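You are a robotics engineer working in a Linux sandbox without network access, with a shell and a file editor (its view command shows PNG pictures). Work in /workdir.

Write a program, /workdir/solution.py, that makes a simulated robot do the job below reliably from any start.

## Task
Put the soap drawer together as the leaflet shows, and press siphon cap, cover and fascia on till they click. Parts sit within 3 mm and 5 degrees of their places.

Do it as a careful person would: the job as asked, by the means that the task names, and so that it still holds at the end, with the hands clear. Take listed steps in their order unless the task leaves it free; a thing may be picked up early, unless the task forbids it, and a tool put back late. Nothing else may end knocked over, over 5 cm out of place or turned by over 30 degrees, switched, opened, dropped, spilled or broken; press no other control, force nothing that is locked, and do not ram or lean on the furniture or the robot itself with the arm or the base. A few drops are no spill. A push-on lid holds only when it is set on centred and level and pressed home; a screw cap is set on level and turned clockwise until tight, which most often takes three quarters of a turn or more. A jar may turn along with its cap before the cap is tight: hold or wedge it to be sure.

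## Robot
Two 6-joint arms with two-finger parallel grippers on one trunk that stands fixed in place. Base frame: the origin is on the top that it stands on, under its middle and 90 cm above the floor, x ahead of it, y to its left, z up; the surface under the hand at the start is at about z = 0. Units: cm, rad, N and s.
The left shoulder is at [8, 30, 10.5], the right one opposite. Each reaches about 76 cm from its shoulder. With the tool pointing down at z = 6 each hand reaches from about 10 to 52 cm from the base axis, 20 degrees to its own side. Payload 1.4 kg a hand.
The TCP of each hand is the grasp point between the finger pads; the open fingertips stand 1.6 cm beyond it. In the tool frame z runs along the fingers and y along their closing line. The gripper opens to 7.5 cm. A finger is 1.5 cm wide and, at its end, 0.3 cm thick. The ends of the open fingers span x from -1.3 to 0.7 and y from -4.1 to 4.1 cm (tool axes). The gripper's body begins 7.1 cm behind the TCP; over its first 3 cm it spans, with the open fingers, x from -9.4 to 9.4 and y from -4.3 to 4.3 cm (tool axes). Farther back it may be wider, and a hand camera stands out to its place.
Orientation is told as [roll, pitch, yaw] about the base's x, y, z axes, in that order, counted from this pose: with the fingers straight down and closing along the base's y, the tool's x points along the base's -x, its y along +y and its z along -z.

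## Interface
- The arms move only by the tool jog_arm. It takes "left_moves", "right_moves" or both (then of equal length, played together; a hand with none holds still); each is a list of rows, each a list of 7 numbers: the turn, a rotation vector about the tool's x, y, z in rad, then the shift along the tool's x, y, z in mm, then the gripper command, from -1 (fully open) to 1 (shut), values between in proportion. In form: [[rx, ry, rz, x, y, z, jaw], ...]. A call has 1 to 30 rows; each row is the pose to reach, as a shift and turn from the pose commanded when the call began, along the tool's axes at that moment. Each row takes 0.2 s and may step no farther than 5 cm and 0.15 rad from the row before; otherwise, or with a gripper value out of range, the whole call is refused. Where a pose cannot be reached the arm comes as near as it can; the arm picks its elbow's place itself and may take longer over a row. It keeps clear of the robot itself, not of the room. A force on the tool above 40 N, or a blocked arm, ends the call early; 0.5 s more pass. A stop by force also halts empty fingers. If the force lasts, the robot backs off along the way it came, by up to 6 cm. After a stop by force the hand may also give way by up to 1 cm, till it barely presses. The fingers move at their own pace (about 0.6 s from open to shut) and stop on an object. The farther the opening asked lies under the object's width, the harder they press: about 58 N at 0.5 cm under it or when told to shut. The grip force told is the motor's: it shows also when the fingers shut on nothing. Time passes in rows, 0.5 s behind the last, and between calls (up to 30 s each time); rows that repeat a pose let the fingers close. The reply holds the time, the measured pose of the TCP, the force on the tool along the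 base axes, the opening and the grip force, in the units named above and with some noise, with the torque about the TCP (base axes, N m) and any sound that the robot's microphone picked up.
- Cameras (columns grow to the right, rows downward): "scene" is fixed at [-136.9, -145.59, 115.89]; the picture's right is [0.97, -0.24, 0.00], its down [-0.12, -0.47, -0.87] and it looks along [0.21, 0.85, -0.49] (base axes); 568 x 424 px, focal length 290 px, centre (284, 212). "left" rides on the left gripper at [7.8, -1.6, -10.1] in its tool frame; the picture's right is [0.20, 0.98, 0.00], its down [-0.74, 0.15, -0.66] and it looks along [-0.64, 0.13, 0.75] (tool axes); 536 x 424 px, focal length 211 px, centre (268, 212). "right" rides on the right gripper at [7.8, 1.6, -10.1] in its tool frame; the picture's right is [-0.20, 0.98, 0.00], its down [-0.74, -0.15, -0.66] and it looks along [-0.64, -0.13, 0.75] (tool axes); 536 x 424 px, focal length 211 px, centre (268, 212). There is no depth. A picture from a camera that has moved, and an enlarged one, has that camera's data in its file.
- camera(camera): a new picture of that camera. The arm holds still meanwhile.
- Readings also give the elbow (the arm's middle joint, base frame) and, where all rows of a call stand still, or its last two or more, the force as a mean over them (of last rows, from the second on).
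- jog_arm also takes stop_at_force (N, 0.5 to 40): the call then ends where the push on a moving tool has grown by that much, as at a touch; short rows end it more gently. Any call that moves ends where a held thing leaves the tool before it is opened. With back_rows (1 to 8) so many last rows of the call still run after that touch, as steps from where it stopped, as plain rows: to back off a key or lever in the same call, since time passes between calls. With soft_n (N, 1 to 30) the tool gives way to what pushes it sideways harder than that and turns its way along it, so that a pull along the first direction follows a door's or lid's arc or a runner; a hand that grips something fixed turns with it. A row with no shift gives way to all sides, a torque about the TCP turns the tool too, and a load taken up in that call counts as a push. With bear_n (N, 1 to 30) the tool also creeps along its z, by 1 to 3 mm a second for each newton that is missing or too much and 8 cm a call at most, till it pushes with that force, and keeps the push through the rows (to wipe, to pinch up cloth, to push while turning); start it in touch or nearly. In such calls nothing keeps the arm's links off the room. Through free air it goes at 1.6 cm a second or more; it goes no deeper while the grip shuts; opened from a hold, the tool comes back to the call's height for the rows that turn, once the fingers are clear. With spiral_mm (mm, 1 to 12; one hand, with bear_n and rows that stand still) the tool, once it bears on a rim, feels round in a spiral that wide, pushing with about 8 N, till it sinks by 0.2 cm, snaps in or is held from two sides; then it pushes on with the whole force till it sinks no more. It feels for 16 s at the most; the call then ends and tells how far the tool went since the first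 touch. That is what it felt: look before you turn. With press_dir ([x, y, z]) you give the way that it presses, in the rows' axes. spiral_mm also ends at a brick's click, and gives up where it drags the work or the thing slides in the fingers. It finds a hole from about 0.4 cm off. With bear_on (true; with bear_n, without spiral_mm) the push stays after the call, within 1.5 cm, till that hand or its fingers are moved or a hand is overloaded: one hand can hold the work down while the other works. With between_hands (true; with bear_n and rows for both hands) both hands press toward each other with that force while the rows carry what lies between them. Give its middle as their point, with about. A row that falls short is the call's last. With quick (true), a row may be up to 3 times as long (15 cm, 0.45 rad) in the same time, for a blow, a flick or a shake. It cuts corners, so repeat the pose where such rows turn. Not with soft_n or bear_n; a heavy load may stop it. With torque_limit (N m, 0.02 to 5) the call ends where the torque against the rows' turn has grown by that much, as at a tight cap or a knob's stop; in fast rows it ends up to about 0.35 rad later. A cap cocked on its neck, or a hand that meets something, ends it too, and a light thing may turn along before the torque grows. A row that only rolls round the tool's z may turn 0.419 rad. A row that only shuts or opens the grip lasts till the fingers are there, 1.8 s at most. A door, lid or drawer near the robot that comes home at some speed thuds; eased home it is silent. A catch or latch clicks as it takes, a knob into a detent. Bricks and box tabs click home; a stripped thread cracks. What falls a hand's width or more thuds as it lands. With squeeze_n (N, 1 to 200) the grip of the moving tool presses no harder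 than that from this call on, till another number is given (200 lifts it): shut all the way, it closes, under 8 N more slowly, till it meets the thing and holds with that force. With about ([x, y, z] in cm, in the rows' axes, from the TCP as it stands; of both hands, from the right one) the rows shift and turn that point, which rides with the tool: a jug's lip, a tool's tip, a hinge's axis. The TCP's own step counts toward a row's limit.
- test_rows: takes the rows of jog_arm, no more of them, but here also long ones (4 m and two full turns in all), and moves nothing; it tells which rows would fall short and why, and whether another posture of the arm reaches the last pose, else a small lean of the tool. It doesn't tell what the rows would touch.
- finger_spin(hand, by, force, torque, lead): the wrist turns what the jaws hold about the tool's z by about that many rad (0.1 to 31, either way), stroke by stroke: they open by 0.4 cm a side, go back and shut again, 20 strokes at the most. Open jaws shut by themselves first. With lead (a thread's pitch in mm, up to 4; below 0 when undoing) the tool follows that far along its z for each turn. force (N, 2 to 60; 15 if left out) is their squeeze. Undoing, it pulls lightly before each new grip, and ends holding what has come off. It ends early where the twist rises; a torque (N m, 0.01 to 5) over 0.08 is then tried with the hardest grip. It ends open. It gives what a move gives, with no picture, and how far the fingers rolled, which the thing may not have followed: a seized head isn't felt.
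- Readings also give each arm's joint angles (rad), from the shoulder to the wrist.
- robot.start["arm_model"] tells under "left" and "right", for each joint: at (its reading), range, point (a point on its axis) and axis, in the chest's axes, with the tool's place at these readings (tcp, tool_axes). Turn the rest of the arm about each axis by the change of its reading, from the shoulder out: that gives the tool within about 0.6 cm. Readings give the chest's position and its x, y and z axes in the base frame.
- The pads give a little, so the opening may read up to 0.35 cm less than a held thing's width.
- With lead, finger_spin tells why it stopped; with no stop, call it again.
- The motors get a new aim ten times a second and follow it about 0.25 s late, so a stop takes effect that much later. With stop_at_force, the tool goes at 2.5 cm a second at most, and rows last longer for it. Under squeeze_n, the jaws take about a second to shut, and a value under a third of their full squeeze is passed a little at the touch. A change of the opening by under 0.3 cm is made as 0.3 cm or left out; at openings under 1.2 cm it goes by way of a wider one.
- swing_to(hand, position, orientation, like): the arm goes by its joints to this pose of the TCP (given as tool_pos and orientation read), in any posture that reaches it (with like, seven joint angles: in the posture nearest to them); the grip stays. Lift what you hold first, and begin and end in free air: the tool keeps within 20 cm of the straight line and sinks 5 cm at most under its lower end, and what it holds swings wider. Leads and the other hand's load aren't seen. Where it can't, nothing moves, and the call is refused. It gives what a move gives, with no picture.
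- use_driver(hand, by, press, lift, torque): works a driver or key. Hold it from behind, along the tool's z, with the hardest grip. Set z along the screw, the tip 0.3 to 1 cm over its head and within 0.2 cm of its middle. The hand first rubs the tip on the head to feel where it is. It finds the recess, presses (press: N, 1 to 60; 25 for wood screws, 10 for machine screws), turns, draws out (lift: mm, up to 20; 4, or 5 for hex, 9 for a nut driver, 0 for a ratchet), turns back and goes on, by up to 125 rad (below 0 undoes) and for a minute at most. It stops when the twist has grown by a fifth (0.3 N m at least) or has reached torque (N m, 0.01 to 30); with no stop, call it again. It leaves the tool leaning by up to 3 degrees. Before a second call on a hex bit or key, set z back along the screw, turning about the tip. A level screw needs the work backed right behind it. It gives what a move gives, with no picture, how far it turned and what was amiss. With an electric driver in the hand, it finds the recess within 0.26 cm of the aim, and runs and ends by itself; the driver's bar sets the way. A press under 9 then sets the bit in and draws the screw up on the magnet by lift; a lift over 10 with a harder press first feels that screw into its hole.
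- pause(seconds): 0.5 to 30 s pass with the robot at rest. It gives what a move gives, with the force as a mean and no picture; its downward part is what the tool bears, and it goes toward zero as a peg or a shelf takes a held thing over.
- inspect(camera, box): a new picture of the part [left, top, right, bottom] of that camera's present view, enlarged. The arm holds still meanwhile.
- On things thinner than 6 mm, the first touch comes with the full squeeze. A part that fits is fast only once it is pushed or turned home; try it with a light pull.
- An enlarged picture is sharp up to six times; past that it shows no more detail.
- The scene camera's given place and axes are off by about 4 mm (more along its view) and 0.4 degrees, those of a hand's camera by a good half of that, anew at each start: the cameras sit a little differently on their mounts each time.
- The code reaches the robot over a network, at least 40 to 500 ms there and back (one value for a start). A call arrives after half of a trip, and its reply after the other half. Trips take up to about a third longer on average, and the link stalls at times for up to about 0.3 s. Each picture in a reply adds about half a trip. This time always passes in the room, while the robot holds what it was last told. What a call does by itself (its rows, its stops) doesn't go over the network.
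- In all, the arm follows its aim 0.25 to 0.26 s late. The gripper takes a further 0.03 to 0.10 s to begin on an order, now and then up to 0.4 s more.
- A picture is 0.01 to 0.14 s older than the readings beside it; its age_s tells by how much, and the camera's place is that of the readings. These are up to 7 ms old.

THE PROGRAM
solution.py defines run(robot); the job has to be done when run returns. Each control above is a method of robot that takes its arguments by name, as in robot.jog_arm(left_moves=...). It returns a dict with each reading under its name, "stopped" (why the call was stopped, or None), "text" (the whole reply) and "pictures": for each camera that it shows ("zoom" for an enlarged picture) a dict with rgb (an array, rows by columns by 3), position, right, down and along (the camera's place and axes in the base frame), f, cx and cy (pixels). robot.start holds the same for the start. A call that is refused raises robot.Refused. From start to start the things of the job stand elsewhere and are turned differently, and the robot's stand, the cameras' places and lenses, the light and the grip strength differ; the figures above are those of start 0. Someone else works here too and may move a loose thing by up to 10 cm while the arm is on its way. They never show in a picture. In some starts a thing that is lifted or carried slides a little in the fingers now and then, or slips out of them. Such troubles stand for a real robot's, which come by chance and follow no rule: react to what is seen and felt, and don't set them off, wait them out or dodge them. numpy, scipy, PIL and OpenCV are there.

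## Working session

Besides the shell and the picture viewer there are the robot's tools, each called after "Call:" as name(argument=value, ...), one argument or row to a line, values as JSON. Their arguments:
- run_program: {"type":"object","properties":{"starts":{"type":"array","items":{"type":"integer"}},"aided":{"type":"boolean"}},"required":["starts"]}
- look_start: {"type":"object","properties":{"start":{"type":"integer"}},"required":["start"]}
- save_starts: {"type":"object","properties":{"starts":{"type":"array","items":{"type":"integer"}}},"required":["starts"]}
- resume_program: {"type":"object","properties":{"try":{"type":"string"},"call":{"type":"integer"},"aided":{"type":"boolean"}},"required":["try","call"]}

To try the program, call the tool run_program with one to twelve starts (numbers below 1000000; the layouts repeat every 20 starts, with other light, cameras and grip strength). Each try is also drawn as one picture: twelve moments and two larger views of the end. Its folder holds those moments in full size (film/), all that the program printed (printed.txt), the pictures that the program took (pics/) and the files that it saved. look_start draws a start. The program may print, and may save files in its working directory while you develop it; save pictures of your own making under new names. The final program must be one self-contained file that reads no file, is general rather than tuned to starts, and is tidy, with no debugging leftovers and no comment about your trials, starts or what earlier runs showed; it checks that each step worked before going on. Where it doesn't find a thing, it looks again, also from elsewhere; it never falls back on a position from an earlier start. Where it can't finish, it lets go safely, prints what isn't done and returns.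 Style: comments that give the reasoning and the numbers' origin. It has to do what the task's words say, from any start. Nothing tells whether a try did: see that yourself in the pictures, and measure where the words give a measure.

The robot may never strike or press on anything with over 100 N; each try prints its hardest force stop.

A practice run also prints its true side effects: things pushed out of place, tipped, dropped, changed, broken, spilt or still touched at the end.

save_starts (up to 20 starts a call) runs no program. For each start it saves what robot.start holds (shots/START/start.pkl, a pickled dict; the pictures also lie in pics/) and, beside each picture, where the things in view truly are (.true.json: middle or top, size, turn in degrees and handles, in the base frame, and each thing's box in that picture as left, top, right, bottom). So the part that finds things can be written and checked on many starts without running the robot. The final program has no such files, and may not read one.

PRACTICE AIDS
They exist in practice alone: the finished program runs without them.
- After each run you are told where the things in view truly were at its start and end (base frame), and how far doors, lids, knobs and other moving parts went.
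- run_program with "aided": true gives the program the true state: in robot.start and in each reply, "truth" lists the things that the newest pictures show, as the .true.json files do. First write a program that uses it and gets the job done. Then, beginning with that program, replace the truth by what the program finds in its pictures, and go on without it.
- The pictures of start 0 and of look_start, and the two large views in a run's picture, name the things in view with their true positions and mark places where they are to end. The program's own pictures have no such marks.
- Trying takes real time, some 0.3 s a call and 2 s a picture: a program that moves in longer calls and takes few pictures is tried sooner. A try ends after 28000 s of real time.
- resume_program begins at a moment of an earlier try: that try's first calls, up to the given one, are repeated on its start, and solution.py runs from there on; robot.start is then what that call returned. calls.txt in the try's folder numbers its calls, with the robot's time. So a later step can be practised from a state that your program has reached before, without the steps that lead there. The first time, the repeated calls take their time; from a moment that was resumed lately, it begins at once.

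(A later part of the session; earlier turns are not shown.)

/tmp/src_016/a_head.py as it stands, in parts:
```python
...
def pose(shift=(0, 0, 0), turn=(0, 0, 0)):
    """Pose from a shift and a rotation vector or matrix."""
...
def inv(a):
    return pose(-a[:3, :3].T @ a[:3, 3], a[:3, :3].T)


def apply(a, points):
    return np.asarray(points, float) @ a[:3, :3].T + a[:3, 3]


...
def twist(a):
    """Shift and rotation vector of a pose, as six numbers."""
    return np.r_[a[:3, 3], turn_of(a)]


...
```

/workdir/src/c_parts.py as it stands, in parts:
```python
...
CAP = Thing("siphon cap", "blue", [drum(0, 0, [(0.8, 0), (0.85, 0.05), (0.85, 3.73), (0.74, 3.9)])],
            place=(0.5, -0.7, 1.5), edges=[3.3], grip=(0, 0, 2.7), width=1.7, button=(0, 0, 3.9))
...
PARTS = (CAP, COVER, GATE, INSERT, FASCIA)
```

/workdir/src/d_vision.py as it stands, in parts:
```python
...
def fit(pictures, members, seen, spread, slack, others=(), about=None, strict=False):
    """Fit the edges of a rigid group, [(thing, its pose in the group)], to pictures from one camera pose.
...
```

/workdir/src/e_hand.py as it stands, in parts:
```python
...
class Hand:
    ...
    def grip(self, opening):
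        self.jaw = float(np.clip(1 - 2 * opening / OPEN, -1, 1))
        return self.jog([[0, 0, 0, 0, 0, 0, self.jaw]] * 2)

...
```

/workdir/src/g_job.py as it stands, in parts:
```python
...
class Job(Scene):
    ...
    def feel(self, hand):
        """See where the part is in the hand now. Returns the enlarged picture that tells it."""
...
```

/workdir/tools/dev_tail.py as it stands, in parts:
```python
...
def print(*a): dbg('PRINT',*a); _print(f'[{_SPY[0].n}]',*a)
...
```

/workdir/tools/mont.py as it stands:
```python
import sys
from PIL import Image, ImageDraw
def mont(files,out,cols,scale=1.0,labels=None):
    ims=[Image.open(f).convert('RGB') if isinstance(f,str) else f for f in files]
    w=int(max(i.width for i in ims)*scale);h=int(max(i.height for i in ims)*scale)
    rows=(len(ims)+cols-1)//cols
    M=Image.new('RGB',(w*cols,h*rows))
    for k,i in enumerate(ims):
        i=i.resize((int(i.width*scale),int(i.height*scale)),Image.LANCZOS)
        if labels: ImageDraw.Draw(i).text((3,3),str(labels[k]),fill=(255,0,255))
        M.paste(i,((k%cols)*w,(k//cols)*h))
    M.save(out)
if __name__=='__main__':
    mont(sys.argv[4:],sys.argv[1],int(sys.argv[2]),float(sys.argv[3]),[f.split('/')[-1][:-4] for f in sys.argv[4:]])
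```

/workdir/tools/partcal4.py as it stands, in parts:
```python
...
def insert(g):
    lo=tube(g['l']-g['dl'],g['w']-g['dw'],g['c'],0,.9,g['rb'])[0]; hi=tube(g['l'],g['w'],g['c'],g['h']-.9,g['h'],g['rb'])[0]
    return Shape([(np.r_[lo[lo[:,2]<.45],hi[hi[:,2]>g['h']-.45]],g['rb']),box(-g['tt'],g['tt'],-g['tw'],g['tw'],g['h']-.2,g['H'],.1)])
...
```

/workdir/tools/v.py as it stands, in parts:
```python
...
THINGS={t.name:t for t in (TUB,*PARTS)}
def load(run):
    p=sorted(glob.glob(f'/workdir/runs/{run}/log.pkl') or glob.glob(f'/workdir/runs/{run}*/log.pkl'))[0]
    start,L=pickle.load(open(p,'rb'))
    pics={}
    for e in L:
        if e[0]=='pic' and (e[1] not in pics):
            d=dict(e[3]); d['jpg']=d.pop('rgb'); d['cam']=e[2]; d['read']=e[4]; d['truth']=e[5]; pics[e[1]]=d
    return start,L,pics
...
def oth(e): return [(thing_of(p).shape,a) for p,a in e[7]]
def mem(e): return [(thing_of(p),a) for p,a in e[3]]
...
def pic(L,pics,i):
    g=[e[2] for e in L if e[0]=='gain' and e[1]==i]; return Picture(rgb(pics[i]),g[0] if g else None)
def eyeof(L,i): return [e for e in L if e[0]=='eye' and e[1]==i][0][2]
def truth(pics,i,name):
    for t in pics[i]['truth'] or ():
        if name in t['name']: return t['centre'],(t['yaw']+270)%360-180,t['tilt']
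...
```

```bash
cd /workdir && cat src/a_head.py src/b_shape.py src/c_parts.py src/d_vision.py
```

```text
"""Assemble the soap drawer: siphon cap, cover, gate, bleach insert, fascia (the leaflet's order).

The arms' readings are degrees off, and the fits leave about a millimetre of play, so nothing is
placed by dead reckoning. The outlines of known shapes are fitted to the hand cameras' pictures;
the held part and the tub are seen in the same picture, and the hand is steered by their offset.
Units: cm, rad, N. A pose is a 4 x 4 matrix.
"""
import functools
import itertools

import cv2
import numpy as np
from scipy.optimize import least_squares
from scipy.spatial import ConvexHull
from scipy.spatial.transform import Rotation

# ---------------------------------------------------------------------------------- poses

DOWN = np.diag([-1.0, 1.0, -1.0])  # the tool's axes at orientation [0, 0, 0]


def pose(shift=(0, 0, 0), turn=(0, 0, 0)):
    """Pose from a shift and a rotation vector or matrix."""
    out = np.eye(4)
    turn = np.asarray(turn, float)
    out[:3, :3] = turn if turn.ndim == 2 else cv2.Rodrigues(turn)[0]
    out[:3, 3] = shift
    return out


def inv(a):
    return pose(-a[:3, :3].T @ a[:3, 3], a[:3, :3].T)


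def apply(a, points):
    return np.asarray(points, float) @ a[:3, :3].T + a[:3, 3]


def turn_of(a):
    return Rotation.from_matrix(a[:3, :3]).as_rotvec()


def twist(a):
    """Shift and rotation vector of a pose, as six numbers."""
    return np.r_[a[:3, 3], turn_of(a)]


def yaw_of(a):
    return np.arctan2(a[1, 0] - a[0, 1], a[0, 0] + a[1, 1])


def raised(a, height):
    return pose((0, 0, height)) @ a


def unit(v):
    return v / (np.linalg.norm(v, axis=-1, keepdims=True) + 1e-12)


# ---------------------------------------------------------------------------------- shapes

def box(x0, x1, y0, y1, z0, z1, r=0.0):
    """A convex piece is its corners and the radius by which they are padded (rounded edges)."""
    return np.array(list(itertools.product((x0 + r, x1 - r), (y0 + r, y1 - r), (z0 + r, z1 - r)))), r


def drum(x, y, profile):
    """An upright round piece from (radius, height) pairs."""
    a = np.arange(32) * np.pi / 16
    return np.concatenate([np.c_[x + r * np.cos(a), y + r * np.sin(a), 0 * a + z] for r, z in profile]), 0.0


def ring(x, y, corner, z, r):
    """Corners of a level rectangle, 2x by 2y with rounded corners, for a piece that is padded by r."""
    a = np.linspace(0, np.pi / 2, 5)
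    arc = np.c_[x - corner + (corner - r) * np.cos(a), y - corner + (corner - r) * np.sin(a)]
    return np.array([(*(p * s), z) for s in itertools.product((1, -1), repeat=2) for p in arc])


class Shape:
    """A union of convex pieces."""

    def __init__(self, pieces):
        self.pieces = pieces
        planes = [np.unique(ConvexHull(v).equations.round(6), axis=0) - (0, 0, 0, r) for v, r in pieces]
        self.first = np.cumsum([0] + [len(p) for p in planes[:-1]])
        self.planes = np.concatenate(planes)
        self.low = np.min([v.min(0) - r for v, r in pieces], axis=0)
        self.high = np.max([v.max(0) + r for v, r in pieces], axis=0)
        self.middle = (self.low + self.high) / 2
        self.corners = np.array(list(itertools.product(*zip(self.low, self.high))))

    def gap(self, points):
        """The least distance of the points (own frame) from the shape, erring low; below 0 inside."""
        return np.maximum.reduceat(points @ self.planes[:, :3].T + self.planes[:, 3], self.first, axis=1).min()

    def skin(self):
        """Points along the pieces' edges and diagonals, about 0.7 cm apart."""
        edges = np.concatenate([v[ConvexHull(v).simplices[:, [0, 1, 1, 2, 2, 0]].reshape(-1, 2)] for v, _ in self.pieces])
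        points = np.concatenate([np.linspace(a, b, int(np.linalg.norm(b - a) / 0.7) + 2) for a, b in edges])
        return points[np.unique((points / 0.35).round(), axis=0, return_index=True)[1]]

    def entry(self, seen, rays, grow=0.0):
        """How far each ray of a camera goes till it enters each piece; seen: pose in that camera."""
        normals = self.planes[:, :3] @ seen[:3, :3].T
        slope = rays @ normals.T + 1e-12
        far = (normals @ seen[:3, 3] - self.planes[:, 3] + grow) / slope
        enter = np.maximum.reduceat(np.where(slope < 0, far, -np.inf), self.first, axis=1)
        leave = np.minimum.reduceat(np.where(slope > 0, far, np.inf), self.first, axis=1)
        return np.where((enter < leave) & (leave > 0), enter, np.inf)

    def creases(self):
        """For each piece, its sharp edges: both ends, and the normals of the two faces."""
        out = []
        for v, _ in self.pieces:
            hull = ConvexHull(v)
            normals = hull.equations[:, :3]
            out.append(np.array([(*v[np.delete(hull.simplices[i], k)], normals[i], normals[j])
                                 for (i, k), j in np.ndenumerate(hull.neighbors)
                                 if i < j and normals[i] @ normals[j] < 0.5]).reshape(-1, 4, 3))
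        return out

    def outline(self, seen, picture, others=(), inner=False, creased=False):
        """Visible edge points (camera frame), their outward normals in the picture, and which are creases.

        others: (shape, pose in the camera) of what may hide it. inner: also edges that stand before
        other pieces of the same shape. creased: also edges between two faces that are both in view.
        """
        edges = []  # ends, normal of the plane through the camera, piece, whether a crease
        for k, (corners, r) in enumerate(self.pieces):
            v = apply(seen, corners)
            if v[:, 2].min() < 0.5:
                continue
            a = v[cv2.convexHull((v[:, :2] / v[:, 2:]).astype(np.float32), returnPoints=False)[:, 0]]
            b = np.roll(a, -1, axis=0)
            side = unit(np.cross(a, b))
            side *= -np.sign(side @ v.mean(0))[:, None]
            edges.append(np.c_[a + r * side, b + r * side, side, np.tile((k, 0), (len(a), 1))])
            if creased:
                ends, faces = apply(seen, self.creases[k][:, :2]), self.creases[k][:, 2:] @ seen[:3, :3].T
                a, b = (ends + r * unit(faces.sum(1, keepdims=True))).transpose(1, 0, 2)
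                shown = (np.einsum("ijk,ik->ij", faces, unit(a)) < -0.02).all(1)
                edges.append(np.c_[a, b, unit(np.cross(a, b)), np.tile((k, 1), (len(a), 1))][shown])
        edges = np.concatenate(edges) if edges else np.zeros((0, 11))
        # One point every 4 pixels or so.
        marks = np.r_[0, np.cumsum(np.linalg.norm(np.cross(unit(edges[:, :3]), unit(edges[:, 3:6])), axis=1))] * picture.f / 4
        along = np.arange(0.5, marks[-1])
        index = np.searchsorted(marks, along) - 1
        edges = edges[index]
        points = edges[:, :3] + ((along - marks[index]) / np.diff(marks)[index])[:, None] * (edges[:, 3:6] - edges[:, :3])
        keep = picture.holds(points, 5)
        points, outward, owner, crease = points[keep], edges[keep, 6:9], edges[keep, 9].astype(int), edges[keep, 10] > 0
        far = np.linalg.norm(points, axis=1)
        # A ray just beside a real edge runs on freely; at a seam it meets the next piece at once.
        own = self.entry(seen, unit(points + 0.08 * outward * ~crease[:, None]))
        own[np.arange(len(owner)), owner] = np.inf
        keep = own.min(1, initial=np.inf) > np.where(crease | inner, far + 0.4, 1e6)
        for shape, at in others:
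            keep &= shape.entry(at, unit(points), 0.1).min(1, initial=np.inf) > far - 0.15
        return points[keep], unit(outward[keep, :2]), crease[keep]

    def mask(self, seen, picture):
        out = np.zeros(picture.rgb.shape[:2], np.uint8)
        for corners, _ in self.pieces:
            v = apply(seen, corners)
            if v[:, 2].min() > 0.5:
                hull = cv2.convexHull(np.clip(picture.project(v) * 4, -3e4, 3e4).astype(np.int32))
                cv2.fillConvexPoly(out, hull, 1, shift=2)
        return out > 0


@functools.lru_cache
def fingers(opening, whole=True):
    """The gripper in its tool frame, as measured from its outline; whole=False: the tips only."""
    cuts = [(1.6, -0.42, 0.7, 0.28), (-1.05, -2.66, 0.69, 0.75), (-6.9, -5.9, 1.15, 2.7)]  # z, x from, x to, thickness
    pieces = [(np.array([(x, side * (opening / 2 + y), z) for z, x0, x1, thick in cuts[k:k + 2]
                         for x in (x0, x1) for y in (0, thick)]), 0.0)
              for side in (1, -1) for k in range(1 + whole)]
    return Shape(pieces + [box(-6.0, 1.5, -7.0, 7.0, -9.0, -6.9)] * whole)


# ---------------------------------------------------------------------------------- the kit
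# Sizes were measured by fitting these shapes to enlarged pictures from several sides. Each thing's
# frame lies under its middle, on what it stands on; x runs from the drawer's front to its back.

BOARD = 0.9  # height of the project board's top
RIM = 6.4  # the tub's rim and its floor, over the board
FLOOR = 1.3


class Thing:
    """place: its frame in the tub's when it is home; edges: the heights over that at which it meets a guide.

    grip: where the middle of the fingertips' end belongs; width: what the fingers hold there.
    button: where a part that clicks is pressed. slab: it is mostly seen edge on, where a shaded face
    may hide its true outline, so the edges between its faces count too.
    """

    def __init__(self, name, colour, pieces, place=(0, 0, 0), edges=(), grip=(0, 0, 0), width=0.0, button=None, slab=False):
        self.name, self.colour, self.shape, self.slab = name, colour, Shape(pieces), slab
        self.place, self.edges, self.grip, self.width, self.button = pose(place), edges, np.array(grip), width, button
        self.alone = [(self, np.eye(4))]


def peg(x, y, top):
    return drum(x, y, [(0.41, FLOOR), (0.41, top - 0.15), (0.26, top)])


TUB = Thing("tub", "white", [
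    box(-11.2, 11.14, -7.5, 7.5, 0.9, FLOOR, 0.12),  # floor and front ledge
    *(box(-8.81, 11.14, y - 0.15, y + 0.15, 0.9, RIM, 0.12) for y in (-7.35, -2.85, 1.45, 7.35)),
    *(box(x - 0.15, x + 0.15, -7.5, 7.5, 0.9, RIM, 0.12) for x in (-8.66, 10.99)),
    box(2.87, 3.17, -2.85, 1.45, 0.9, RIM, 0.12),  # back wall of the softener cell
    peg(0.5, -0.7, 4.8), peg(-10.04, 5.0, 4.9), peg(-10.04, -5.0, 4.9)])  # siphon tube, fascia pins
CAP = Thing("siphon cap", "blue", [drum(0, 0, [(0.8, 0), (0.85, 0.05), (0.85, 3.73), (0.74, 3.9)])],
            place=(0.5, -0.7, 1.5), edges=[3.3], grip=(0, 0, 2.7), width=1.7, button=(0, 0, 3.9))
COVER = Thing("softener cover", "blue", [
    box(-6, -5, -2.3, 2.3, 0.6, 0.9), box(-0.6, 6, -2.3, 2.3, 0.6, 0.9),  # the plate around its window
    box(-6, 6, 1.3, 2.3, 0.6, 0.9), box(-6, 6, -2.3, -1.3, 0.6, 0.9),
    box(-5.6, 5.6, 1.5, 1.9, 0, 0.7), box(-5.6, 5.6, -1.9, -1.5, 0, 0.7),  # rails
    box(3.15, 3.65, -1.4, 1.4, 0.7, 2.6, 0.15)],  # tab
    place=(-2.82, -0.7, RIM - 0.6), edges=[0.6], grip=(3.4, 0, 1.2), width=0.5, button=(0.6, 0, 0.9))
GATE = Thing("liquid gate", "mint", [
    (np.r_[box(-0.25, 0.25, -2.7, 2.7, 0.15, 4.8)[0], box(-0.16, 0.16, -2.61, 2.61, 0, 1)[0]], 0.0),
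    box(-0.25, 0.25, -1.28, 1.28, 4.6, 6.75, 0.15)],
    place=(5.12, 4.4, FLOOR), edges=[5.1], grip=(0, 0, 5.3), width=0.5, slab=True)
INSERT = Thing("bleach insert", "yellow", [
    (np.r_[ring(3.41, 1.91, 0.38, 0.125, 0.125), ring(3.5, 2.0, 0.38, 4.25, 0.125)], 0.125),
    box(-0.2, 0.2, -1.37, 1.37, 4.2, 6.55, 0.1)],
    place=(-4.9, -5.1, FLOOR), edges=[5.1], grip=(0, 0, 5.1), width=0.4)
FASCIA = Thing("drawer fascia", "black", [box(-1.1, 1.1, -8.5, 8.5, 0, 7.4, 0.3)],
               place=(-10.04, 0, FLOOR), edges=[5.1, 3.6], grip=(0, 0, 4.0), width=2.2, button=(0, 0, 7.4), slab=True)
PARTS = (CAP, COVER, GATE, INSERT, FASCIA)


# ---------------------------------------------------------------------------------- pictures

def ramp(value, low, high):
    return np.clip((value - low) / (high - low), 0, 1)


def balance(data):
    """Gains that give the green board one colour, whatever the light and the camera; None if it isn't in view."""
    picture = Picture(data)
    board = picture.rgb[picture.cue("green") > 0.7]
    return (62, 80, 64) / np.median(board, axis=0) if len(board) > 8000 else None


class Picture:
    def __init__(self, data, gains=None):
        self.rgb = cv2.GaussianBlur(np.float32(data["rgb"] * (1 if gains is None else gains)), (0, 0), 0.7)
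        self.f = data["f"]
        self.centre = np.array([data["cx"], data["cy"]]) - 0.5  # pixel indices name pixel centres
        self.size = np.array(self.rgb.shape[1::-1])
        self.cues = {}

    def project(self, points):
        return self.centre + self.f * points[..., :2] / np.maximum(points[..., 2:], 1e-3)

    def ray(self, pixel):
        return unit(np.r_[(np.asarray(pixel) - self.centre) / self.f, 1])

    def holds(self, points, margin=0):
        at = self.project(points)
        return ((at > margin) & (at < self.size - 1 - margin)).all(-1)

    def cue(self, colour):
        """From 0 to 1: how well each pixel has that colour. Ratios of channels hardly change with the light."""
        if colour not in self.cues:
            r, g, b = np.log(cv2.GaussianBlur(self.rgb, (0, 0), 0.8) + 8).transpose(2, 0, 1)
            green = np.minimum(g - r, g - b + 0.06)
            if colour == "blue":
                out = ramp(b - r, 0.35, 0.75) * ramp(b - g, 0.0, 0.2)
            elif colour == "yellow":
                out = ramp(g - b, 0.4, 0.85) * ramp(r - g, -0.12, 0.0)
            elif colour == "green":
                out = ramp(green, 0.05, 0.15) * ramp(b - g, 0.1, 0.0)
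            elif colour == "mint":  # the board's hue, but about twice as bright
                out = ramp(green, 0.03, 0.12) * ramp(b - g, 0.1, 0.0) * (0.4 + 0.6 * ramp(g, 4.5, 5.15))
            else:  # black
                out = ramp(g - (r + b) / 2, 0.16, 0.06) * ramp(r - b, 0.3, 0.15) * ramp(g, 5.1, 4.6) * ramp(b - r, 0.6, 0.4)
            self.cues[colour] = out.astype(np.float32)
        return self.cues[colour]

    def edges(self, at, normals, crease, reach, colour, strict):
        """Along each normal, the three clearest edges of a thing of that colour: how far off, and how clear."""
        steps = np.arange(-reach - 2, reach + 2.01, 0.5)
        line = at[:, None] + steps[None, :, None] * normals[:, None]
        across = normals[:, None, ::-1] * (1, -1)

        def sample(image):
            return sum(cv2.remap(image, (line + k * across).astype(np.float32), None, cv2.INTER_CUBIC,
                                 borderMode=cv2.BORDER_REPLICATE) for k in (-1.5, 0, 1.5)) / 3

        rgb = sample(self.rgb)
        drop = rgb[:, 3:-5] - rgb[:, 5:-3]
        if colour == "white":  # the rim is brighter than what lies behind it
            sharp = drop.mean(2)
            clear = ramp(sharp, 1.5, 12)
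        else:
            sharp = np.linalg.norm(drop, axis=2)
            cue = sample(self.cue(colour))
            inside, outside = cue[:, :-8], cue[:, 8:]
            likely = np.where(crease[:, None], 0.7 * ramp(np.maximum(inside, outside), 0.5, 0.9), ramp(inside - outside, 0.03, 0.35))
            clear = likely * ramp(sharp, 1.5, 8)
            if not strict:  # a face loses its colour in deep shade or where it mirrors other things
                clear = np.maximum(clear, 0.45 * ramp(sharp, 5, 20))
        before, here, after = sharp[:, :-2], sharp[:, 1:-1], sharp[:, 2:]
        clear = clear[:, 1:-1] * ((here > before) & (here >= after))
        peak = steps[5:-5] + np.clip((before - after) / (4 * np.minimum(before - 2 * here + after, -1e-6)), -0.3, 0.3)
        best = np.argsort(-clear * np.abs(here) ** 0.3, axis=1)[:, :3]
        return np.take_along_axis(peak, best, 1), np.take_along_axis(clear, best, 1)


def fit(pictures, members, seen, spread, slack, others=(), about=None, strict=False):
    """Fit the edges of a rigid group, [(thing, its pose in the group)], to pictures from one camera pose.

    seen: first guess of the group's pose in the camera, good to about slack cm. It is believed within
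    spread, six deviations along and about the group's axes, at about or at its middle. strict: edges of
    another colour don't count at all, as needed where several guesses compete close beside the tub's rims.
    Returns the pose, the share of the edges that are met in the picture, and the number of such points.
    """
    shape = members[0][0].shape
    middle = pose(shape.middle if about is None else about)
    prior = now = seen @ middle
    belief = 1 / np.square(spread)
    scatter = np.minimum(spread, slack / 2 / np.repeat([1, np.linalg.norm(shape.high - shape.middle)], 3))
    dice = np.random.default_rng(0)
    for level, tries in ((1.0, 60), (0.4, 30), (0.15, 8), (0.0, 1), (0.0, 1)):
        found = []
        placed = {thing: now @ inv(middle) @ at for thing, at in members}
        for picture, thing in itertools.product(pictures, placed):
            hiding = [*others, *((other.shape, at) for other, at in placed.items() if other is not thing)]
            points, normals, crease = thing.shape.outline(placed[thing], picture, hiding, thing is TUB, thing.slab)
            if len(points):
                reach = np.ceil(np.clip(level * slack * picture.f / np.median(points[:, 2]), 2.5, 50))
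                slope = picture.f * np.c_[normals, -(points[:, :2] * normals).sum(1) / points[:, 2]] / points[:, 2:] @ now[:3, :3]
                found.append(np.c_[slope, np.cross(apply(inv(now), points), slope), np.full(len(points), reach),
                                   np.hstack(picture.edges(picture.project(points), normals, crease, reach, thing.colour, strict))])
        if not found:
            return seen, 0.0, 0
        slope, reach, offsets, clear = np.split(np.concatenate(found), [6, 7, 10], axis=1)
        pull = twist(inv(now) @ prior)
        # Edges run close beside each other, so several starts settle side by side and the best is kept.
        steps = level * scatter * dice.normal(size=(tries, 6)) * (np.arange(tries) > 1)[:, None]
        tolerance = np.where(np.arange(tries) % 10, 0.1, 0.3)[:, None, None] * reach
        for narrow in (1, 1, 0.8, 0.6, 0.45, 0.3, 0.2):
            miss = offsets - (steps @ slope.T)[..., None]
            like = clear / (1 + (miss / np.maximum(narrow * tolerance, 0.7)) ** 2)
            # Neighbouring points err alike, so each counts as good to only 1.5 pixels.
            weight, aim = like.max(2) / 1.5 ** 2, offsets[np.arange(len(slope)), like.argmax(2)]
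            steps = np.linalg.solve(weight[:, None] * slope.T @ slope + np.diag(belief),
                                    (weight * aim @ slope + belief * pull)[..., None])[..., 0]
        miss = offsets - (steps @ slope.T)[..., None]
        best = np.argmax((clear / (1 + (miss / 1.5) ** 2)).max(2).sum(1) - (belief * (steps - pull) ** 2).sum(1))
        now = now @ pose(steps[best, :3], steps[best, 3:])
    # A shape that has slid along its long edges still lies on most of them, so the share is taken for
    # the direction in the picture that is held worst.
    near = np.maximum(1.2, 0.035 * np.linalg.norm(slope[:, :3], axis=1, keepdims=True))  # the shapes are good to 0.35 mm
    hit = ((np.abs(miss[best]) < near) & (clear > 0.2)).any(1)
    hold = unit((slope[:, :3] @ now[:3, :3].T)[:, :2])
    share = np.linalg.eigvals(np.linalg.solve(hold.T @ hold + np.eye(2), hold[hit].T @ hold[hit])).real.min()
    return now @ inv(middle), share, int(hit.sum())


def merit(found):
    """Of a fit's result: the more, the better."""
    return found[1] * found[2]


def upright(at):
    return pose((at[0, 3], at[1, 3], BOARD), (0, 0, yaw_of(at)))


def tub_guesses(picture, eye, tilts):
    """Likely poses of the tub in the camera: the pattern of its rims, matched in the rims' plane."""
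    cell, cells, inner = 0.3, 200, 88
    pattern = np.zeros((4, inner, inner), np.float32)  # brightness falls toward +y, -y, +x, -x

    def index(value):
        return int(round(value / cell + inner / 2))

    for k, y in ((0, 7.5), (0, 1.6), (0, -2.7), (0, -7.2), (1, 7.2), (1, 1.3), (1, -3.0), (1, -7.5)):
        pattern[k, index(-8.8):index(11.1), index(y)] = 1
    for k, x, y0, y1 in ((2, 11.1, -7.5, 7.5), (2, -8.5, -7.5, 7.5), (2, 3.2, -2.7, 1.3), (3, 10.8, -7.5, 7.5), (3, 2.9, -2.7, 1.3)):
        pattern[k, index(x), index(y0):index(y1)] = 1
    grey = np.log(picture.rgb.min(2) + 20)
    lens = np.array([[picture.f, 0, picture.centre[0]], [0, picture.f, picture.centre[1]], [0, 0, 1]])
    grid = np.array([[cell, 0, -cells * cell / 2], [0, cell, -cells * cell / 2], [0, 0, 1]])
    ahead = eye[:2, 3] + 16 * unit(eye[:2, 2])  # the middle of what the camera sees of the board
    guesses = []
    for a, b, yaw in itertools.product(tilts, tilts, np.radians(np.arange(-51, 52, 3))):
        plane = inv(pose(eye[:3, 3], pose(turn=(a, b, 0))[:3, :3] @ eye[:3, :3])) @ pose((*ahead, BOARD + RIM), (0, 0, yaw))
        flat = cv2.warpPerspective(grey, lens @ plane[:3, [1, 0, 3]] @ grid, (cells, cells),
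                                   flags=cv2.INTER_LINEAR | cv2.WARP_INVERSE_MAP, borderMode=cv2.BORDER_REPLICATE)
        dx, dy = np.gradient(flat)
        match = sum(cv2.matchTemplate(cv2.dilate(np.clip(slope, 0, 0.12), np.ones((1, 3) if k < 2 else (3, 1))),
                                      pattern[k], cv2.TM_CCORR) for k, slope in enumerate((-dy, dy, -dx, dx)))
        best = np.array(np.unravel_index(match.argmax(), match.shape))
        guesses.append((match.max(), plane @ pose((*((best + (inner - cells) / 2) * cell), -RIM))))
    return [seen for _, seen in sorted(guesses, key=lambda g: -g[0])[:4]]


def part_guesses(picture, eye, part, others):
    """Likely poses of a part in the camera: its silhouette, laid over each patch of its colour."""
    shape = part.shape
    free = ~cv2.dilate(np.uint8(np.any([s.mask(at, picture) for s, at in others], axis=0)), np.ones((5, 5))).astype(bool)
    patches = cv2.morphologyEx(np.uint8((picture.cue(part.colour) > 0.7) & free), cv2.MORPH_OPEN, np.ones((2, 2)))
    count, labels, stats, centres = cv2.connectedComponentsWithStats(cv2.dilate(patches, np.ones((3, 3))))

    def on_board(pixel):
        ray = eye[:3, :3] @ picture.ray(pixel)
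        return eye[:2, 3] + ray[:2] * (BOARD + shape.middle[2] - eye[2, 3]) / min(ray[2], -0.05)

    guesses = []
    for k in range(1, count):
        aim = on_board(centres[k])
        if stats[k, 4] < 60 or not 12 < aim[0] < 52 or np.linalg.norm(aim - eye[:2, 3]) > 36:
            continue
        patch = (labels == k) & (patches > 0)
        for yaw in [0] if part is CAP else np.radians(np.arange(-81, 91, 9)):
            at = pose((*aim, BOARD), (0, 0, yaw))
            for _ in range(4):
                seen = inv(eye) @ at
                mask = shape.mask(seen, picture) & free
                moments = cv2.moments(np.uint8(mask), True)
                if not 0.3 < moments["m00"] / stats[k, 4] < 5:
                    break
                at[:2, 3] += aim - on_board(np.array([moments["m10"], moments["m01"]]) / moments["m00"])
            else:
                guesses.append(((mask & patch).sum() / (mask | patch).sum(), seen))
    return [seen for overlap, seen in sorted(guesses, key=lambda g: -g[0])[:4] if overlap > 0.35]
```

```bash
cd /workdir && cat tools/dev_tail.py tools/feeltest.py tools/seattest.py tools/ev.sh tools/v.py; ls runs | tail -15
```

```text
# ======== development only ========
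import pickle as _pk, traceback as _tb
_LOG=[]
np.set_printoptions(precision=2,suppress=True,linewidth=170)
class _Spy:
    def __init__(s,r): s._r=r; s.start=r.start; s.Refused=r.Refused; s.n=0; s.truth=r.start.get('truth'); s.last=r.start
    def __getattr__(s,name):
        f=getattr(s._r,name)
        def g(**k):
            r=f(**k); s.n+=1
            if 'truth' in r and r['truth']: s.truth=r['truth']
            if 'left_tool_pos' in r: s.last=r
            for c,p in r.get('pictures',{}).items():
                p['id']=s.n
                _LOG.append(('pic',s.n,k.get('camera'),{a:(b if a!='rgb' else cv2.imencode('.jpg',b,[1,97,cv2.IMWRITE_JPEG_SAMPLING_FACTOR,cv2.IMWRITE_JPEG_SAMPLING_FACTOR_444])[1]) for a,b in p.items()},{a:b for a,b in s.last.items() if a.startswith(('left_','right_'))},r.get('truth')))
            if name not in ('camera','inspect'):
                extra=[l for l in r['text'].split('\n') if not l.startswith(('left_','right_','time_s','chest','left joints','right joints','truth'))]
                _LOG.append(('call',s.n,name,k,{a:b for a,b in r.items() if a not in('pictures','truth')}))
                if extra: dbg('  !',name,{a:b for a,b in k.items() if 'moves' not in a},' | '.join(extra)[:400])
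            return r
        return g
_SPY=[None]
_DBG=[]
def dbg(*a): _DBG.append(f'[{_SPY[0].n}] '+' '.join(str(x) for x in a))
_P0=Picture.__init__
def _pinit(s,d,g=None):
    _P0(s,d,g); s.id=d.get('id'); _LOG.append(('gain',s.id,g))
Picture.__init__=_pinit
_fit=fit
def _nm(sh): return next((t.name for t in (TUB,*PARTS) if t.shape is sh),None) or sh.pieces
def fit(pictures,members,seen,spread,slack,others=(),about=None,strict=False):
    out=_fit(pictures,members,seen,spread,slack,others,about,strict); prior=strict
    shape=members[0][0].shape; name=members[0][0].name
    _LOG.append(('fit',[p.id for p in pictures],name,[(_nm(t.shape),a) for t,a in members],seen,spread,slack,[(_nm(o),a) for o,a in others],prior,out,None,about))
    d=twist(inv(seen@pose(shape.middle))@out[0]@pose(shape.middle))
    dbg('    fit',name,[p.id for p in pictures],f'f={pictures[-1].f:.0f} slack {slack} share {out[1]:.2f} n {out[2]} moved mm',10*d[:3],'deg',np.degrees(d[3:]))
    return out
_look=Hand.look
def _lk(s,*a,**k):
    p=_look(s,*a,**k); _LOG.append(('eye',p.id,s.eye(),s.mount.copy(),s.offsets.copy())); return p
Hand.look=_lk
def true(thing):
    for t in _SPY[0].truth or ():
        if thing.name in t['name']: return f"{t['centre']} y{(t['yaw']+90+180)%360-180:.0f} t{t['tilt']}"
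def _wrap(name,after):
    f=getattr(Job,name)
    def g(s,*a,**k):
        pre=[h.taken for h in s.hands]
        out=f(s,*a,**k); after(s,out,pre,*a); return out
    setattr(Job,name,g)
_ST=dict(slid=0,lower=0,stage=0)
def _a(s,out,pre,hand):
    slid=hand.taken is not pre[s.hands.index(hand)]; _ST['slid']+=slid
    if slid: dbg('SLID',hand.part.name,twist(inv(pre[s.hands.index(hand)]@pose(hand.part.grip))@hand.taken@pose(hand.part.grip)),'true',true(hand.part),'est',apply(hand.tool()@hand.held,hand.part.shape.middle))
_wrap('feel',_a)
_wrap('offset',lambda s,o,pre,hand,*a: dbg('OFF',hand.part.name,'mm',o[1][:3,3]*10,'deg',np.degrees(turn_of(o[1])),'F',hand.read('contact_force'),'true',true(hand.part),true(TUB)))
_wrap('plan',lambda s,o,pre,part: dbg('PLAN',part.name,o[0].side,twist(o[1]),None if o[2] is None else twist(o[2]),'from',twist(s.where[part])))
_wrap('pick',lambda s,o,pre,hand,part,grasp: dbg('GRIP',part.name,hand.read('opening'),'held vs plan',twist(grasp@hand.held),true(part)))
_wrap('lower',lambda s,o,pre,hand,*a: (dbg('LOWERED',hand.part.name,round(o,2)),_ST.__setitem__('lower',_ST['lower']+1)))
_wrap('set_down',lambda s,o,pre,*a: _ST.__setitem__('stage',_ST['stage']+1))
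_wrap('seated',lambda s,o,pre,hand,part: dbg('SEAT',part.name,o,twist(inv(part.place)@s.home[part]) if o else '',true(part),true(TUB)))
_wrap('calibrate',lambda s,o,pre,h: dbg('CAL',h.side,np.degrees(h.offsets),twist(s.where[TUB])))
_print=print
def print(*a): dbg('PRINT',*a); _print(f'[{_SPY[0].n}]',*a)
_run=run
def run(robot):
    _SPY[0]=_Spy(robot)
    try: _run(_SPY[0]); _print(_ST)
    except Exception: print(_tb.format_exc()[-900:]); dbg(_tb.format_exc())
    finally:
        _pk.dump((robot.start,_LOG),open('log.pkl','wb')); open('dbg.txt','w').write('\n'.join(_DBG)+'\n')
import sys,os,time; sys.path.insert(0,'/workdir/tools')
from v import *
from collections import defaultdict
from multiprocessing import Pool
def one(run):
    start,L,pics=load(run); out=[]; k=0; first={}
    for e in L:
        if e[0]=='fit' and e[11] is not None and e[6]==0.3:
            part=THINGS[e[2]]; i=e[1][0]; k+=1
            p=pic(L,pics,i); guess=e[4]
            s=fit([p],mem(e),guess,e[5],0.3,oth(e),about=part.grip)
            if s[1]>0.7 or (k%3 and s[1]>0.5): out.append((run,i,part.name,s[1],s[2],None)); continue
            along, depth = np.array((1, 0, 0) if part is CAP else (0, 1, 0)), part.shape.high[2] - part.grip[2]
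            slid = [0.3, 0.06, 0.3, 0.015, 0.03, 0.001] if part is CAP else [0.08, 0.4, 0.4, 0.03, 0.015, 0.015]
            starts = [guess @ pose(depth * (side * along - (0, 0, down))) for side in (0, -0.3, 0.3, -0.6, 0.6) for down in (0, 0.3, 0.6, 0.9)]
            b=max((fit([p],mem(e),g,slid,0.6,oth(e),about=part.grip) for g in starts),key=merit)
            tr=truth(pics,i,part.name); est=apply(eyeof(L,i)@guess,part.shape.middle)
            out.append((run,i,part.name,s[1],s[2],(b[1],b[2],twist(inv(pose(part.grip))@inv(guess)@b[0]@pose(part.grip)),None if tr is None else tr[0][2]-est[2])))
    return out
if __name__=='__main__':
    runs=[r for r in sorted(os.listdir('/workdir/runs')) if r>=sys.argv[1] and os.path.exists(f'/workdir/runs/{r}/log.pkl')]
    t=time.time(); res=sum(Pool(2).map(one,runs),[]); print(time.time()-t)
    for p in PARTS:
        s=np.array([r[3:5] for r in res if r[2]==p.name],float); print(p.name,len(s),'share pct',np.percentile(s[:,0],[1,5,25,50,75]),'n',np.percentile(s[:,1],[1,5,50]))
    seen=defaultdict(int)
    for r in res:
        if r[5] and r[5][0]*r[5][1]>1.3*r[3]*r[4]:
            seen[r[0],r[2]]+=1
            if seen[r[0],r[2]]<=2: print(r[0],r[1],r[2][-6:],f'{r[3]:.2f} {r[4]} -> {r[5][0]:.2f} {r[5][1]}',r[5][2].round(2),None if r[5][3] is None else round(r[5][3],1))
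    print(dict(seen))
import sys,os; sys.path.insert(0,'/workdir/tools')
from v import *
from multiprocessing import Pool
def one(run):
    start,L,pics=load(run); out=[]; done=set()
    for e in fits(L):
        if list(e[5])==[0.15,0.15,0.3,0.03,0.03,0.03] and e[1][0] not in done and len([o for o in out if o[2]==e[2]])<3:
            i=e[1][0]; done.add(i); p=pic(L,pics,i); part=THINGS[e[2]]
            rs=[fit([p],mem(e),e[4]@pose((0,0,u)),e[5],0.6,oth(e),strict=True) for u in (0,0.7,1.4)]
            ln=fit([p],mem(e),e[4],e[5],0.3,oth(e))
            tr=truth(pics,i,part.name); tb=truth(pics,i,'tub')
            there=tr is not None and np.linalg.norm(np.subtract(tr[0],tb[0])[:2]-apply(part.place,part.shape.middle)[:2])<1
            out.append((run,i,part.name,there,[(round(float(r[1]),2),r[2],round(float((inv(e[4])@r[0])[2,3]),1)) for r in rs],(round(float(ln[1]),2),ln[2]),None if tr is None else tr[0][2]))
    return out
if __name__=='__main__':
    runs=[r for r in sorted(os.listdir('/workdir/runs')) if r>=sys.argv[1] and os.path.exists(f'/workdir/runs/{r}/log.pkl')]
    res=sum(Pool(2).map(one,runs),[])
    for p in PARTS:
        R=[r for r in res if r[2]==p.name]; ok=[r for r in R if r[3]]
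        best=[max(r[4],key=lambda f:f[0]*f[1]) for r in ok]
        print(p.name,len(ok),'best share',np.percentile([b[0] for b in best],[0,10,50]),'n',np.percentile([b[1] for b in best],[0,10,50]),'dz',np.percentile([b[2] for b in best],[0,10,50,90,100]))
        for r,b in zip(ok,best):
            if b[0]<0.3 or b[2]>0.45: print('    ',r[0],r[1],r[4:])
        for r in R:
            if not r[3]: print('  ABSENT',r[0],r[1],r[4:])
#!/bin/bash
# key events of a run
for r in "$@"; do echo "== $r"; grep -E "SLID|LOWERED|PRINT|SEAT.*False|PLAN|Traceback|Error|thud" runs/$r/dbg.txt | sed -E 's/ +/ /g; s/PLAN ([a-z]+ [a-z]+ [a-z]+) \[[^]]*\]/PLAN \1/' | cut -c1-170 | awk '{k=$0; sub(/^\[[0-9]+\]/,"",k); if(k!=p) print; p=k}'; done
"""viewer: v.py RUN cols scale ids...   (draws the last fits of each picture)"""
import sys,glob; sys.path.insert(0,'/workdir/tools')
exec(''.join(open(f).read() for f in sorted(glob.glob('/workdir/src/[a-z]_*.py'))))
import pickle
from mont import mont
from PIL import Image
np.set_printoptions(linewidth=200,suppress=True,precision=3)
THINGS={t.name:t for t in (TUB,*PARTS)}
def load(run):
    p=sorted(glob.glob(f'/workdir/runs/{run}/log.pkl') or glob.glob(f'/workdir/runs/{run}*/log.pkl'))[0]
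    start,L=pickle.load(open(p,'rb'))
    pics={}
    for e in L:
        if e[0]=='pic' and (e[1] not in pics):
            d=dict(e[3]); d['jpg']=d.pop('rgb'); d['cam']=e[2]; d['read']=e[4]; d['truth']=e[5]; pics[e[1]]=d
    return start,L,pics
def rgb(d):
    if 'rgb' not in d: d['rgb']=cv2.imdecode(d['jpg'],1)
    return d
def thing_of(n): return THINGS[n] if isinstance(n,str) else Thing('x','black',n)
def oth(e): return [(thing_of(p).shape,a) for p,a in e[7]]
def mem(e): return [(thing_of(p),a) for p,a in e[3]]
def items(e,T):
    m=mem(e); return [(t,T@a,oth(e)+[(u.shape,T@b) for u,b in m if u is not t]) for t,a in m]
def draw(d,its,sc=1.0,guess=(),gain=1):
    rgb(d); pic=Picture(d); im=cv2.resize(np.uint8(np.clip(d['rgb']*gain,0,255)),None,fx=sc,fy=sc,interpolation=cv2.INTER_CUBIC)
    for its,col in ((guess,(0,255,255)),(its,(255,0,0))):
        for t,T,others in its:
            pts,n,_=t.shape.outline(T,pic,others,True,t.slab)
            for u in (pic.project(pts)+.5)*sc-.5:
                x,y=int(round(u[0])),int(round(u[1])); im[y:y+1+(sc>1.2),x:x+1+(sc>1.2)]=col
    return Image.fromarray(im[::-1,::-1].copy())
def fits(L,name=None,ids=None): return [e for e in L if e[0]=='fit' and (name is None or name in e[2]) and (ids is None or e[1][-1] in ids)]
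def pic(L,pics,i):
    g=[e[2] for e in L if e[0]=='gain' and e[1]==i]; return Picture(rgb(pics[i]),g[0] if g else None)
def eyeof(L,i): return [e for e in L if e[0]=='eye' and e[1]==i][0][2]
def truth(pics,i,name):
    for t in pics[i]['truth'] or ():
        if name in t['name']: return t['centre'],(t['yaw']+270)%360-180,t['tilt']
if __name__=='__main__':
    import os
    if os.path.exists('/workdir/view/a.png'): os.remove('/workdir/view/a.png')
    start,L,pics=load(sys.argv[1]); cols=int(sys.argv[2]); sc=float(sys.argv[3]); ids=[]; raw='raw' in sys.argv; g='guess' in sys.argv
    for a in sys.argv[4:]:
        if a in('raw','guess'): continue
        if '-' in a: lo,hi=map(int,a.split('-')); ids+=[i for i in pics if lo<=i<=hi]
        elif int(a) in pics: ids.append(int(a))
    ims=[]
    for i in ids:
        last={}
        for e in L:
            if e[0]=='fit' and i in e[1] and not raw: last[e[2]]=e
        ims.append(draw(pics[i],sum((items(e,e[9][0]) for e in last.values()),[]),sc,sum((items(e,e[4]) for e in last.values()),[]) if g else ()))
    mont(ims,'/workdir/view/a.png',cols,1.0,ids); print(ids)
016_start3
016_start4
016_start5
016_start7
016_start9
017_start11
017_start12
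017_start17
017_start18
017_start19
017_start26
017_start3
017_start5
017_start7
017_start9
```

```bash
cd /workdir && cat > tools/feeltest.py <<'EOF'
import sys,os,time; sys.path.insert(0,'/workdir/tools')
from v import *
from collections import defaultdict
from multiprocessing import Pool
def one(run):
    start,L,pics=load(run); out=[]; k=0; seen=set()
    for e in L:
        if e[0]=='fit' and e[11] is not None and e[6]==0.3 and e[1][0] not in seen:
            part=THINGS[e[2]]; i=e[1][0]; k+=1; seen.add(i)
            p=pic(L,pics,i); guess=e[4]
            s=fit([p],mem(e),guess,e[5],0.3,oth(e),about=part.grip)
            if s[1]>0.75: out.append((run,i,part.name,s[1],s[2],None)); continue
            t=fit([p],mem(e),guess,e[5],0.3,oth(e),about=part.grip,strict=True)
            along, depth = np.array((1, 0, 0) if part is CAP else (0, 1, 0)), part.shape.high[2] - part.grip[2]
            slid = [0.3, 0.06, 0.3, 0.015, 0.03, 0.001] if part is CAP else [0.08, 0.4, 0.4, 0.03, 0.015, 0.015]
            starts = [guess @ pose(depth * (side * along - (0, 0, down))) for side in (0, -0.3, 0.3, -0.6, 0.6) for down in (0, 0.3, 0.6, 0.9)]
            b=max((fit([p],mem(e),g,slid,0.6,oth(e),about=part.grip,strict=True) for g in starts),key=merit)
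            bl=fit([p],mem(e),b[0],e[5],0.3,oth(e),about=part.grip)
            tr=truth(pics,i,part.name); est=apply(eyeof(L,i)@guess,part.shape.middle)
            out.append((run,i,part.name,s[1],s[2],dict(t=t[1:],b=b[1:],bl=bl[1:],d=twist(inv(pose(part.grip))@inv(guess)@b[0]@pose(part.grip)),dz=None if tr is None else tr[0][2]-est[2],z=est[2])))
    return out
if __name__=='__main__':
    runs=[r for r in sorted(os.listdir('/workdir/runs')) if sys.argv[1]<=r and os.path.exists(f'/workdir/runs/{r}/log.pkl')]
    t=time.time(); res=sum(Pool(2).map(one,runs),[]); print(time.time()-t)
    pickle.dump(res,open('/tmp/feel.pkl','wb'))
    for p in PARTS:
        s=np.array([r[3:5] for r in res if r[2]==p.name],float); print(p.name,len(s),'share pct',np.percentile(s[:,0],[1,5,25,50,75]),'n',np.percentile(s[:,1],[1,5,50]))
    seen=defaultdict(int)
    for r in res:
        d=r[5]
        if d and d['b'][0]*d['b'][1]>1.3*d['t'][0]*d['t'][1]:
            seen[r[0],r[2]]+=1
            if seen[r[0],r[2]]<=2: print(r[0],r[1],r[2][-6:],f"L {r[3]:.2f} {r[4]} S {d['t'][0]:.2f} {d['t'][1]} -> S {d['b'][0]:.2f} {d['b'][1]} L {d['bl'][0]:.2f} {d['bl'][1]}",d['d'][:3].round(2),'z',round(d['z'],1),'dz',None if d['dz'] is None else round(d['dz'],1))
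EOF
timeout 550 python3 tools/feeltest.py 015
```

```text
186.71184492111206
siphon cap 300 share pct [0.852 0.891 0.944 0.976 0.977] n [88.99 92.   99.  ]
softener cover 296 share pct [0.534 0.761 0.891 0.897 0.904] n [315.7 325.  336. ]
liquid gate 318 share pct [0.374 0.631 0.775 0.828 0.875] n [ 68.    73.85 132.  ]
bleach insert 462 share pct [0.424 0.565 0.819 0.914 0.968] n [ 60.  78. 169.]
drawer fascia 525 share pct [0.001 0.017 0.72  0.836 0.878] n [ 51.24  58.4  115.  ]
015_start13 205 d gate L 0.55 89 S 0.53 74 -> S 0.74 75 L 0.55 83 [-0.13 -0.11 -0.14] z 5.6 dz -0.0
015_start13 288 fascia L 0.27 108 S 0.26 98 -> S 0.86 113 L 0.93 121 [-0.01  0.1   0.23] z 12.8 dz 0.6
015_start13 290 fascia L 0.27 108 S 0.20 97 -> S 0.88 115 L 0.93 121 [-0.01  0.1   0.24] z 12.8 dz 0.6
015_start14 138  cover L 0.50 349 S 0.48 332 -> S 0.87 375 L 0.92 402 [ 0.27 -0.03 -0.03] z 9.7 dz -0.1
015_start14 214 d gate L 0.42 67 S 0.18 62 -> S 0.79 85 L 0.75 91 [0.06 0.2  0.4 ] z 5.5 dz 0.1
015_start14 217 d gate L 0.65 68 S 0.65 62 -> S 0.69 77 L 0.80 81 [0.08 0.13 0.29] z 5.6 dz 0.0
015_start16 178 d gate L 0.71 133 S 0.60 124 -> S 0.83 132 L 0.91 141 [ 0.04 -0.14 -0.04] z 12.4 dz -0.0
015_start3 202 d gate L 0.66 132 S 0.66 131 -> S 0.91 131 L 0.89 127 [ 0.04 -0.14 -0.38] z 10.3 dz 0.0
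015_start3 211 d gate L 0.42 71 S 0.34 70 -> S 0.72 85 L 0.79 90 [-0.05  0.13  0.29] z 5.6 dz 0.0
015_start5 211 d gate L 0.73 112 S 0.72 109 -> S 0.91 116 L 0.91 116 [ 0.02 -0.07 -0.35] z 8.6 dz -0.1
015_start5 316 fascia L 0.02 64 S 0.02 64 -> S 0.86 113 L 0.86 91 [ 0.02  0.69 -1.96] z 12.8 dz -2.0
015_start5 321 fascia L 0.02 62 S 0.02 61 -> S 0.84 117 L 0.13 85 [ 0.02  0.93 -1.82] z 13.8 dz -2.1
015_start6 213 d gate L 0.55 73 S 0.50 62 -> S 0.74 74 L 0.80 84 [-0.06  0.16  0.32] z 5.6 dz -0.0
015_start6 216 d gate L 0.43 70 S 0.43 65 -> S 0.74 68 L 0.67 66 [ 0.01 -0.12 -0.19] z 5.7 dz -0.0
015_start8 205 d gate L 0.71 98 S 0.70 91 -> S 0.90 95 L 0.91 96 [-0.01 -0.08 -0.1 ] z 6.9 dz -0.0
015_start8 208 d gate L 0.22 72 S 0.45 66 -> S 0.71 69 L 0.70 70 [-0.   -0.11 -0.13] z 5.6 dz -0.0
015_start9 224 d gate L 0.73 132 S 0.63 131 -> S 0.89 126 L 0.88 124 [ 0.05 -0.23 -0.55] z 10.4 dz -0.1
015_start9 233 d gate L 0.23 73 S 0.37 66 -> S 0.70 76 L 0.71 83 [-0.05  0.08  0.16] z 5.7 dz -0.1
015_start9 324 fascia L 0.00 53 S 0.00 39 -> S 0.82 83 L 0.92 96 [ 0.1   1.14 -1.25] z 12.8 dz -1.4
015_start9 326 fascia L 0.00 53 S 0.00 41 -> S 0.84 89 L 0.78 81 [ 0.01  0.97 -2.28] z 12.8 dz -1.4
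016_start0 132  cover L 0.53 349 S 0.44 280 -> S 0.75 330 L 0.92 391 [ 0.31 -0.04 -0.05] z 10.2 dz -0.0
016_start0 135  cover L 0.45 337 S 0.42 287 -> S 0.79 341 L 0.91 390 [ 0.31 -0.04 -0.06] z 10.1 dz -0.0
016_start10 213 d gate L 0.70 108 S 0.70 101 -> S 0.91 105 L 0.91 109 [ 0.07 -0.3  -0.58] z 8.4 dz -0.0
016_start10 216 d gate L 0.68 88 S 0.68 80 -> S 0.87 95 L 0.90 103 [-0.04  0.06  0.27] z 6.7 dz -0.1
016_start10 340 fascia L 0.67 126 S 0.48 108 -> S 0.89 123 L 0.94 126 [ 0.14 -0.12 -0.73] z 11.6 dz -0.6
016_start10 343 fascia L 0.48 125 S 0.66 108 -> S 0.89 120 L 0.94 125 [ 0.14 -0.12 -0.73] z 11.6 dz -0.6
016_start12 204 d gate L 0.71 126 S 0.70 123 -> S 0.88 129 L 0.89 133 [-0.05  0.03  0.15] z 10.3 dz -0.2
016_start12 210 d gate L 0.69 87 S 0.68 82 -> S 0.86 92 L 0.90 98 [-0.05  0.05  0.21] z 6.6 dz -0.2
016_start12 365 insert L 0.42 124 S 0.38 111 -> S 0.45 126 L 0.44 128 [-0.01 -0.05  0.04] z 12.4 dz -0.1
016_start12 389 insert L 0.39 120 S 0.39 116 -> S 0.48 130 L 0.79 181 [-0.   -0.08  0.04] z 11.8 dz -0.1
016_start2 203 d gate L 0.68 78 S 0.48 58 -> S 0.67 58 L 0.67 58 [-0.13 -0.43 -1.26] z 6.8 dz 0.0
016_start2 206 d gate L 0.69 85 S 0.47 51 -> S 0.68 48 L 0.69 45 [-0.05  0.11 -0.59] z 5.6 dz 0.0
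016_start2 303 fascia L 0.62 119 S 0.56 116 -> S 0.90 119 L 0.93 123 [-0.02  0.02  0.02] z 12.7 dz -0.2
016_start2 314 fascia L 0.73 121 S 0.62 116 -> S 0.91 119 L 0.84 122 [ 0.02 -0.05 -0.21] z 10.8 dz -0.1
016_start3 201 d gate L 0.69 88 S 0.68 84 -> S 0.85 94 L 0.88 101 [-0.06  0.08  0.22] z 6.8 dz -0.2
016_start3 204 d gate L 0.68 81 S 0.67 74 -> S 0.87 85 L 0.88 90 [-0.06  0.06  0.16] z 5.9 dz -0.3
016_start3 318 fascia L 0.25 58 S 0.15 56 -> S 0.75 97 L 0.76 98 [ 0.07  1.18 -1.81] z 13.4 dz -1.7
016_start3 343 fascia L 0.04 89 S 0.04 83 -> S 0.91 127 L 0.94 131 [ 0.05 -1.35 -0.23] z 11.1 dz -0.2
016_start4 345 fascia L 0.54 129 S 0.55 125 -> S 0.75 129 L 0.74 133 [-0.    0.13 -0.42] z 11.6 dz -0.4
016_start4 348 fascia L 0.55 132 S 0.55 123 -> S 0.76 129 L 0.78 137 [-0.04  0.16 -0.22] z 9.5 dz -0.4
016_start9 212 d gate L 0.56 69 S 0.50 42 -> S 0.53 55 L 0.84 83 [ 0.04 -0.02  0.15] z 5.6 dz 0.1
017_start12 203 d gate L 0.65 114 S 0.65 110 -> S 0.89 113 L 0.82 118 [-0.05  0.05  0.15] z 8.4 dz -0.2
017_start12 206 d gate L 0.63 90 S 0.63 87 -> S 0.86 93 L 0.89 97 [-0.06  0.08  0.19] z 6.8 dz -0.3
017_start12 262 insert L 0.72 156 S 0.38 103 -> S 0.42 122 L 0.81 174 [-0.02  0.11  0.29] z 11.1 dz 0.1
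017_start12 309 fascia L 0.00 55 S 0.00 45 -> S 0.83 109 L 0.84 122 [ 0.05  0.59 -2.92] z 13.9 dz -2.8
017_start17 196 d gate L 0.74 70 S 0.74 69 -> S 0.90 77 L 0.79 74 [ 0.01 -0.26 -0.17] z 5.6 dz -0.0
017_start18 247 d gate L 0.72 67 S 0.50 43 -> S 0.70 42 L 0.53 41 [-0.02  0.18 -0.31] z 5.5 dz 0.1
017_start18 317 insert L 0.70 75 S 0.80 60 -> S 0.85 85 L 0.69 57 [ 0.06 -0.1  -0.01] z 5.3 dz 0.2
017_start18 335 fascia L 0.19 107 S 0.19 104 -> S 0.74 119 L 0.75 121 [ 0.02  0.01 -0.14] z 6.4 dz -0.0
017_start26 191 d gate L 0.74 136 S 0.74 135 -> S 0.93 140 L 0.93 139 [ 0.05 -0.2  -0.52] z 12.3 dz -0.0
017_start26 211 d gate L 0.37 76 S 0.36 72 -> S 0.89 80 L 0.90 88 [-0.03 -0.07  0.08] z 5.7 dz 0.0
017_start26 278 insert L 0.57 69 S 0.50 56 -> S 0.75 72 L 0.97 90 [ 0.06 -0.07 -0.17] z 5.8 dz -0.3
017_start7 203 d gate L 0.64 68 S 0.50 43 -> S 0.70 42 L 0.70 42 [-0.03  0.15 -0.33] z 5.5 dz 0.1
017_start7 288 fascia L 0.09 52 S 0.09 53 -> S 0.80 114 L 0.83 116 [-0.03 -0.16 -2.13] z 6.6 dz -2.0
017_start7 319 fascia L 0.73 108 S 0.66 98 -> S 0.82 104 L 0.84 108 [-0.05 -0.02 -0.33] z 12.8 dz -0.4
```

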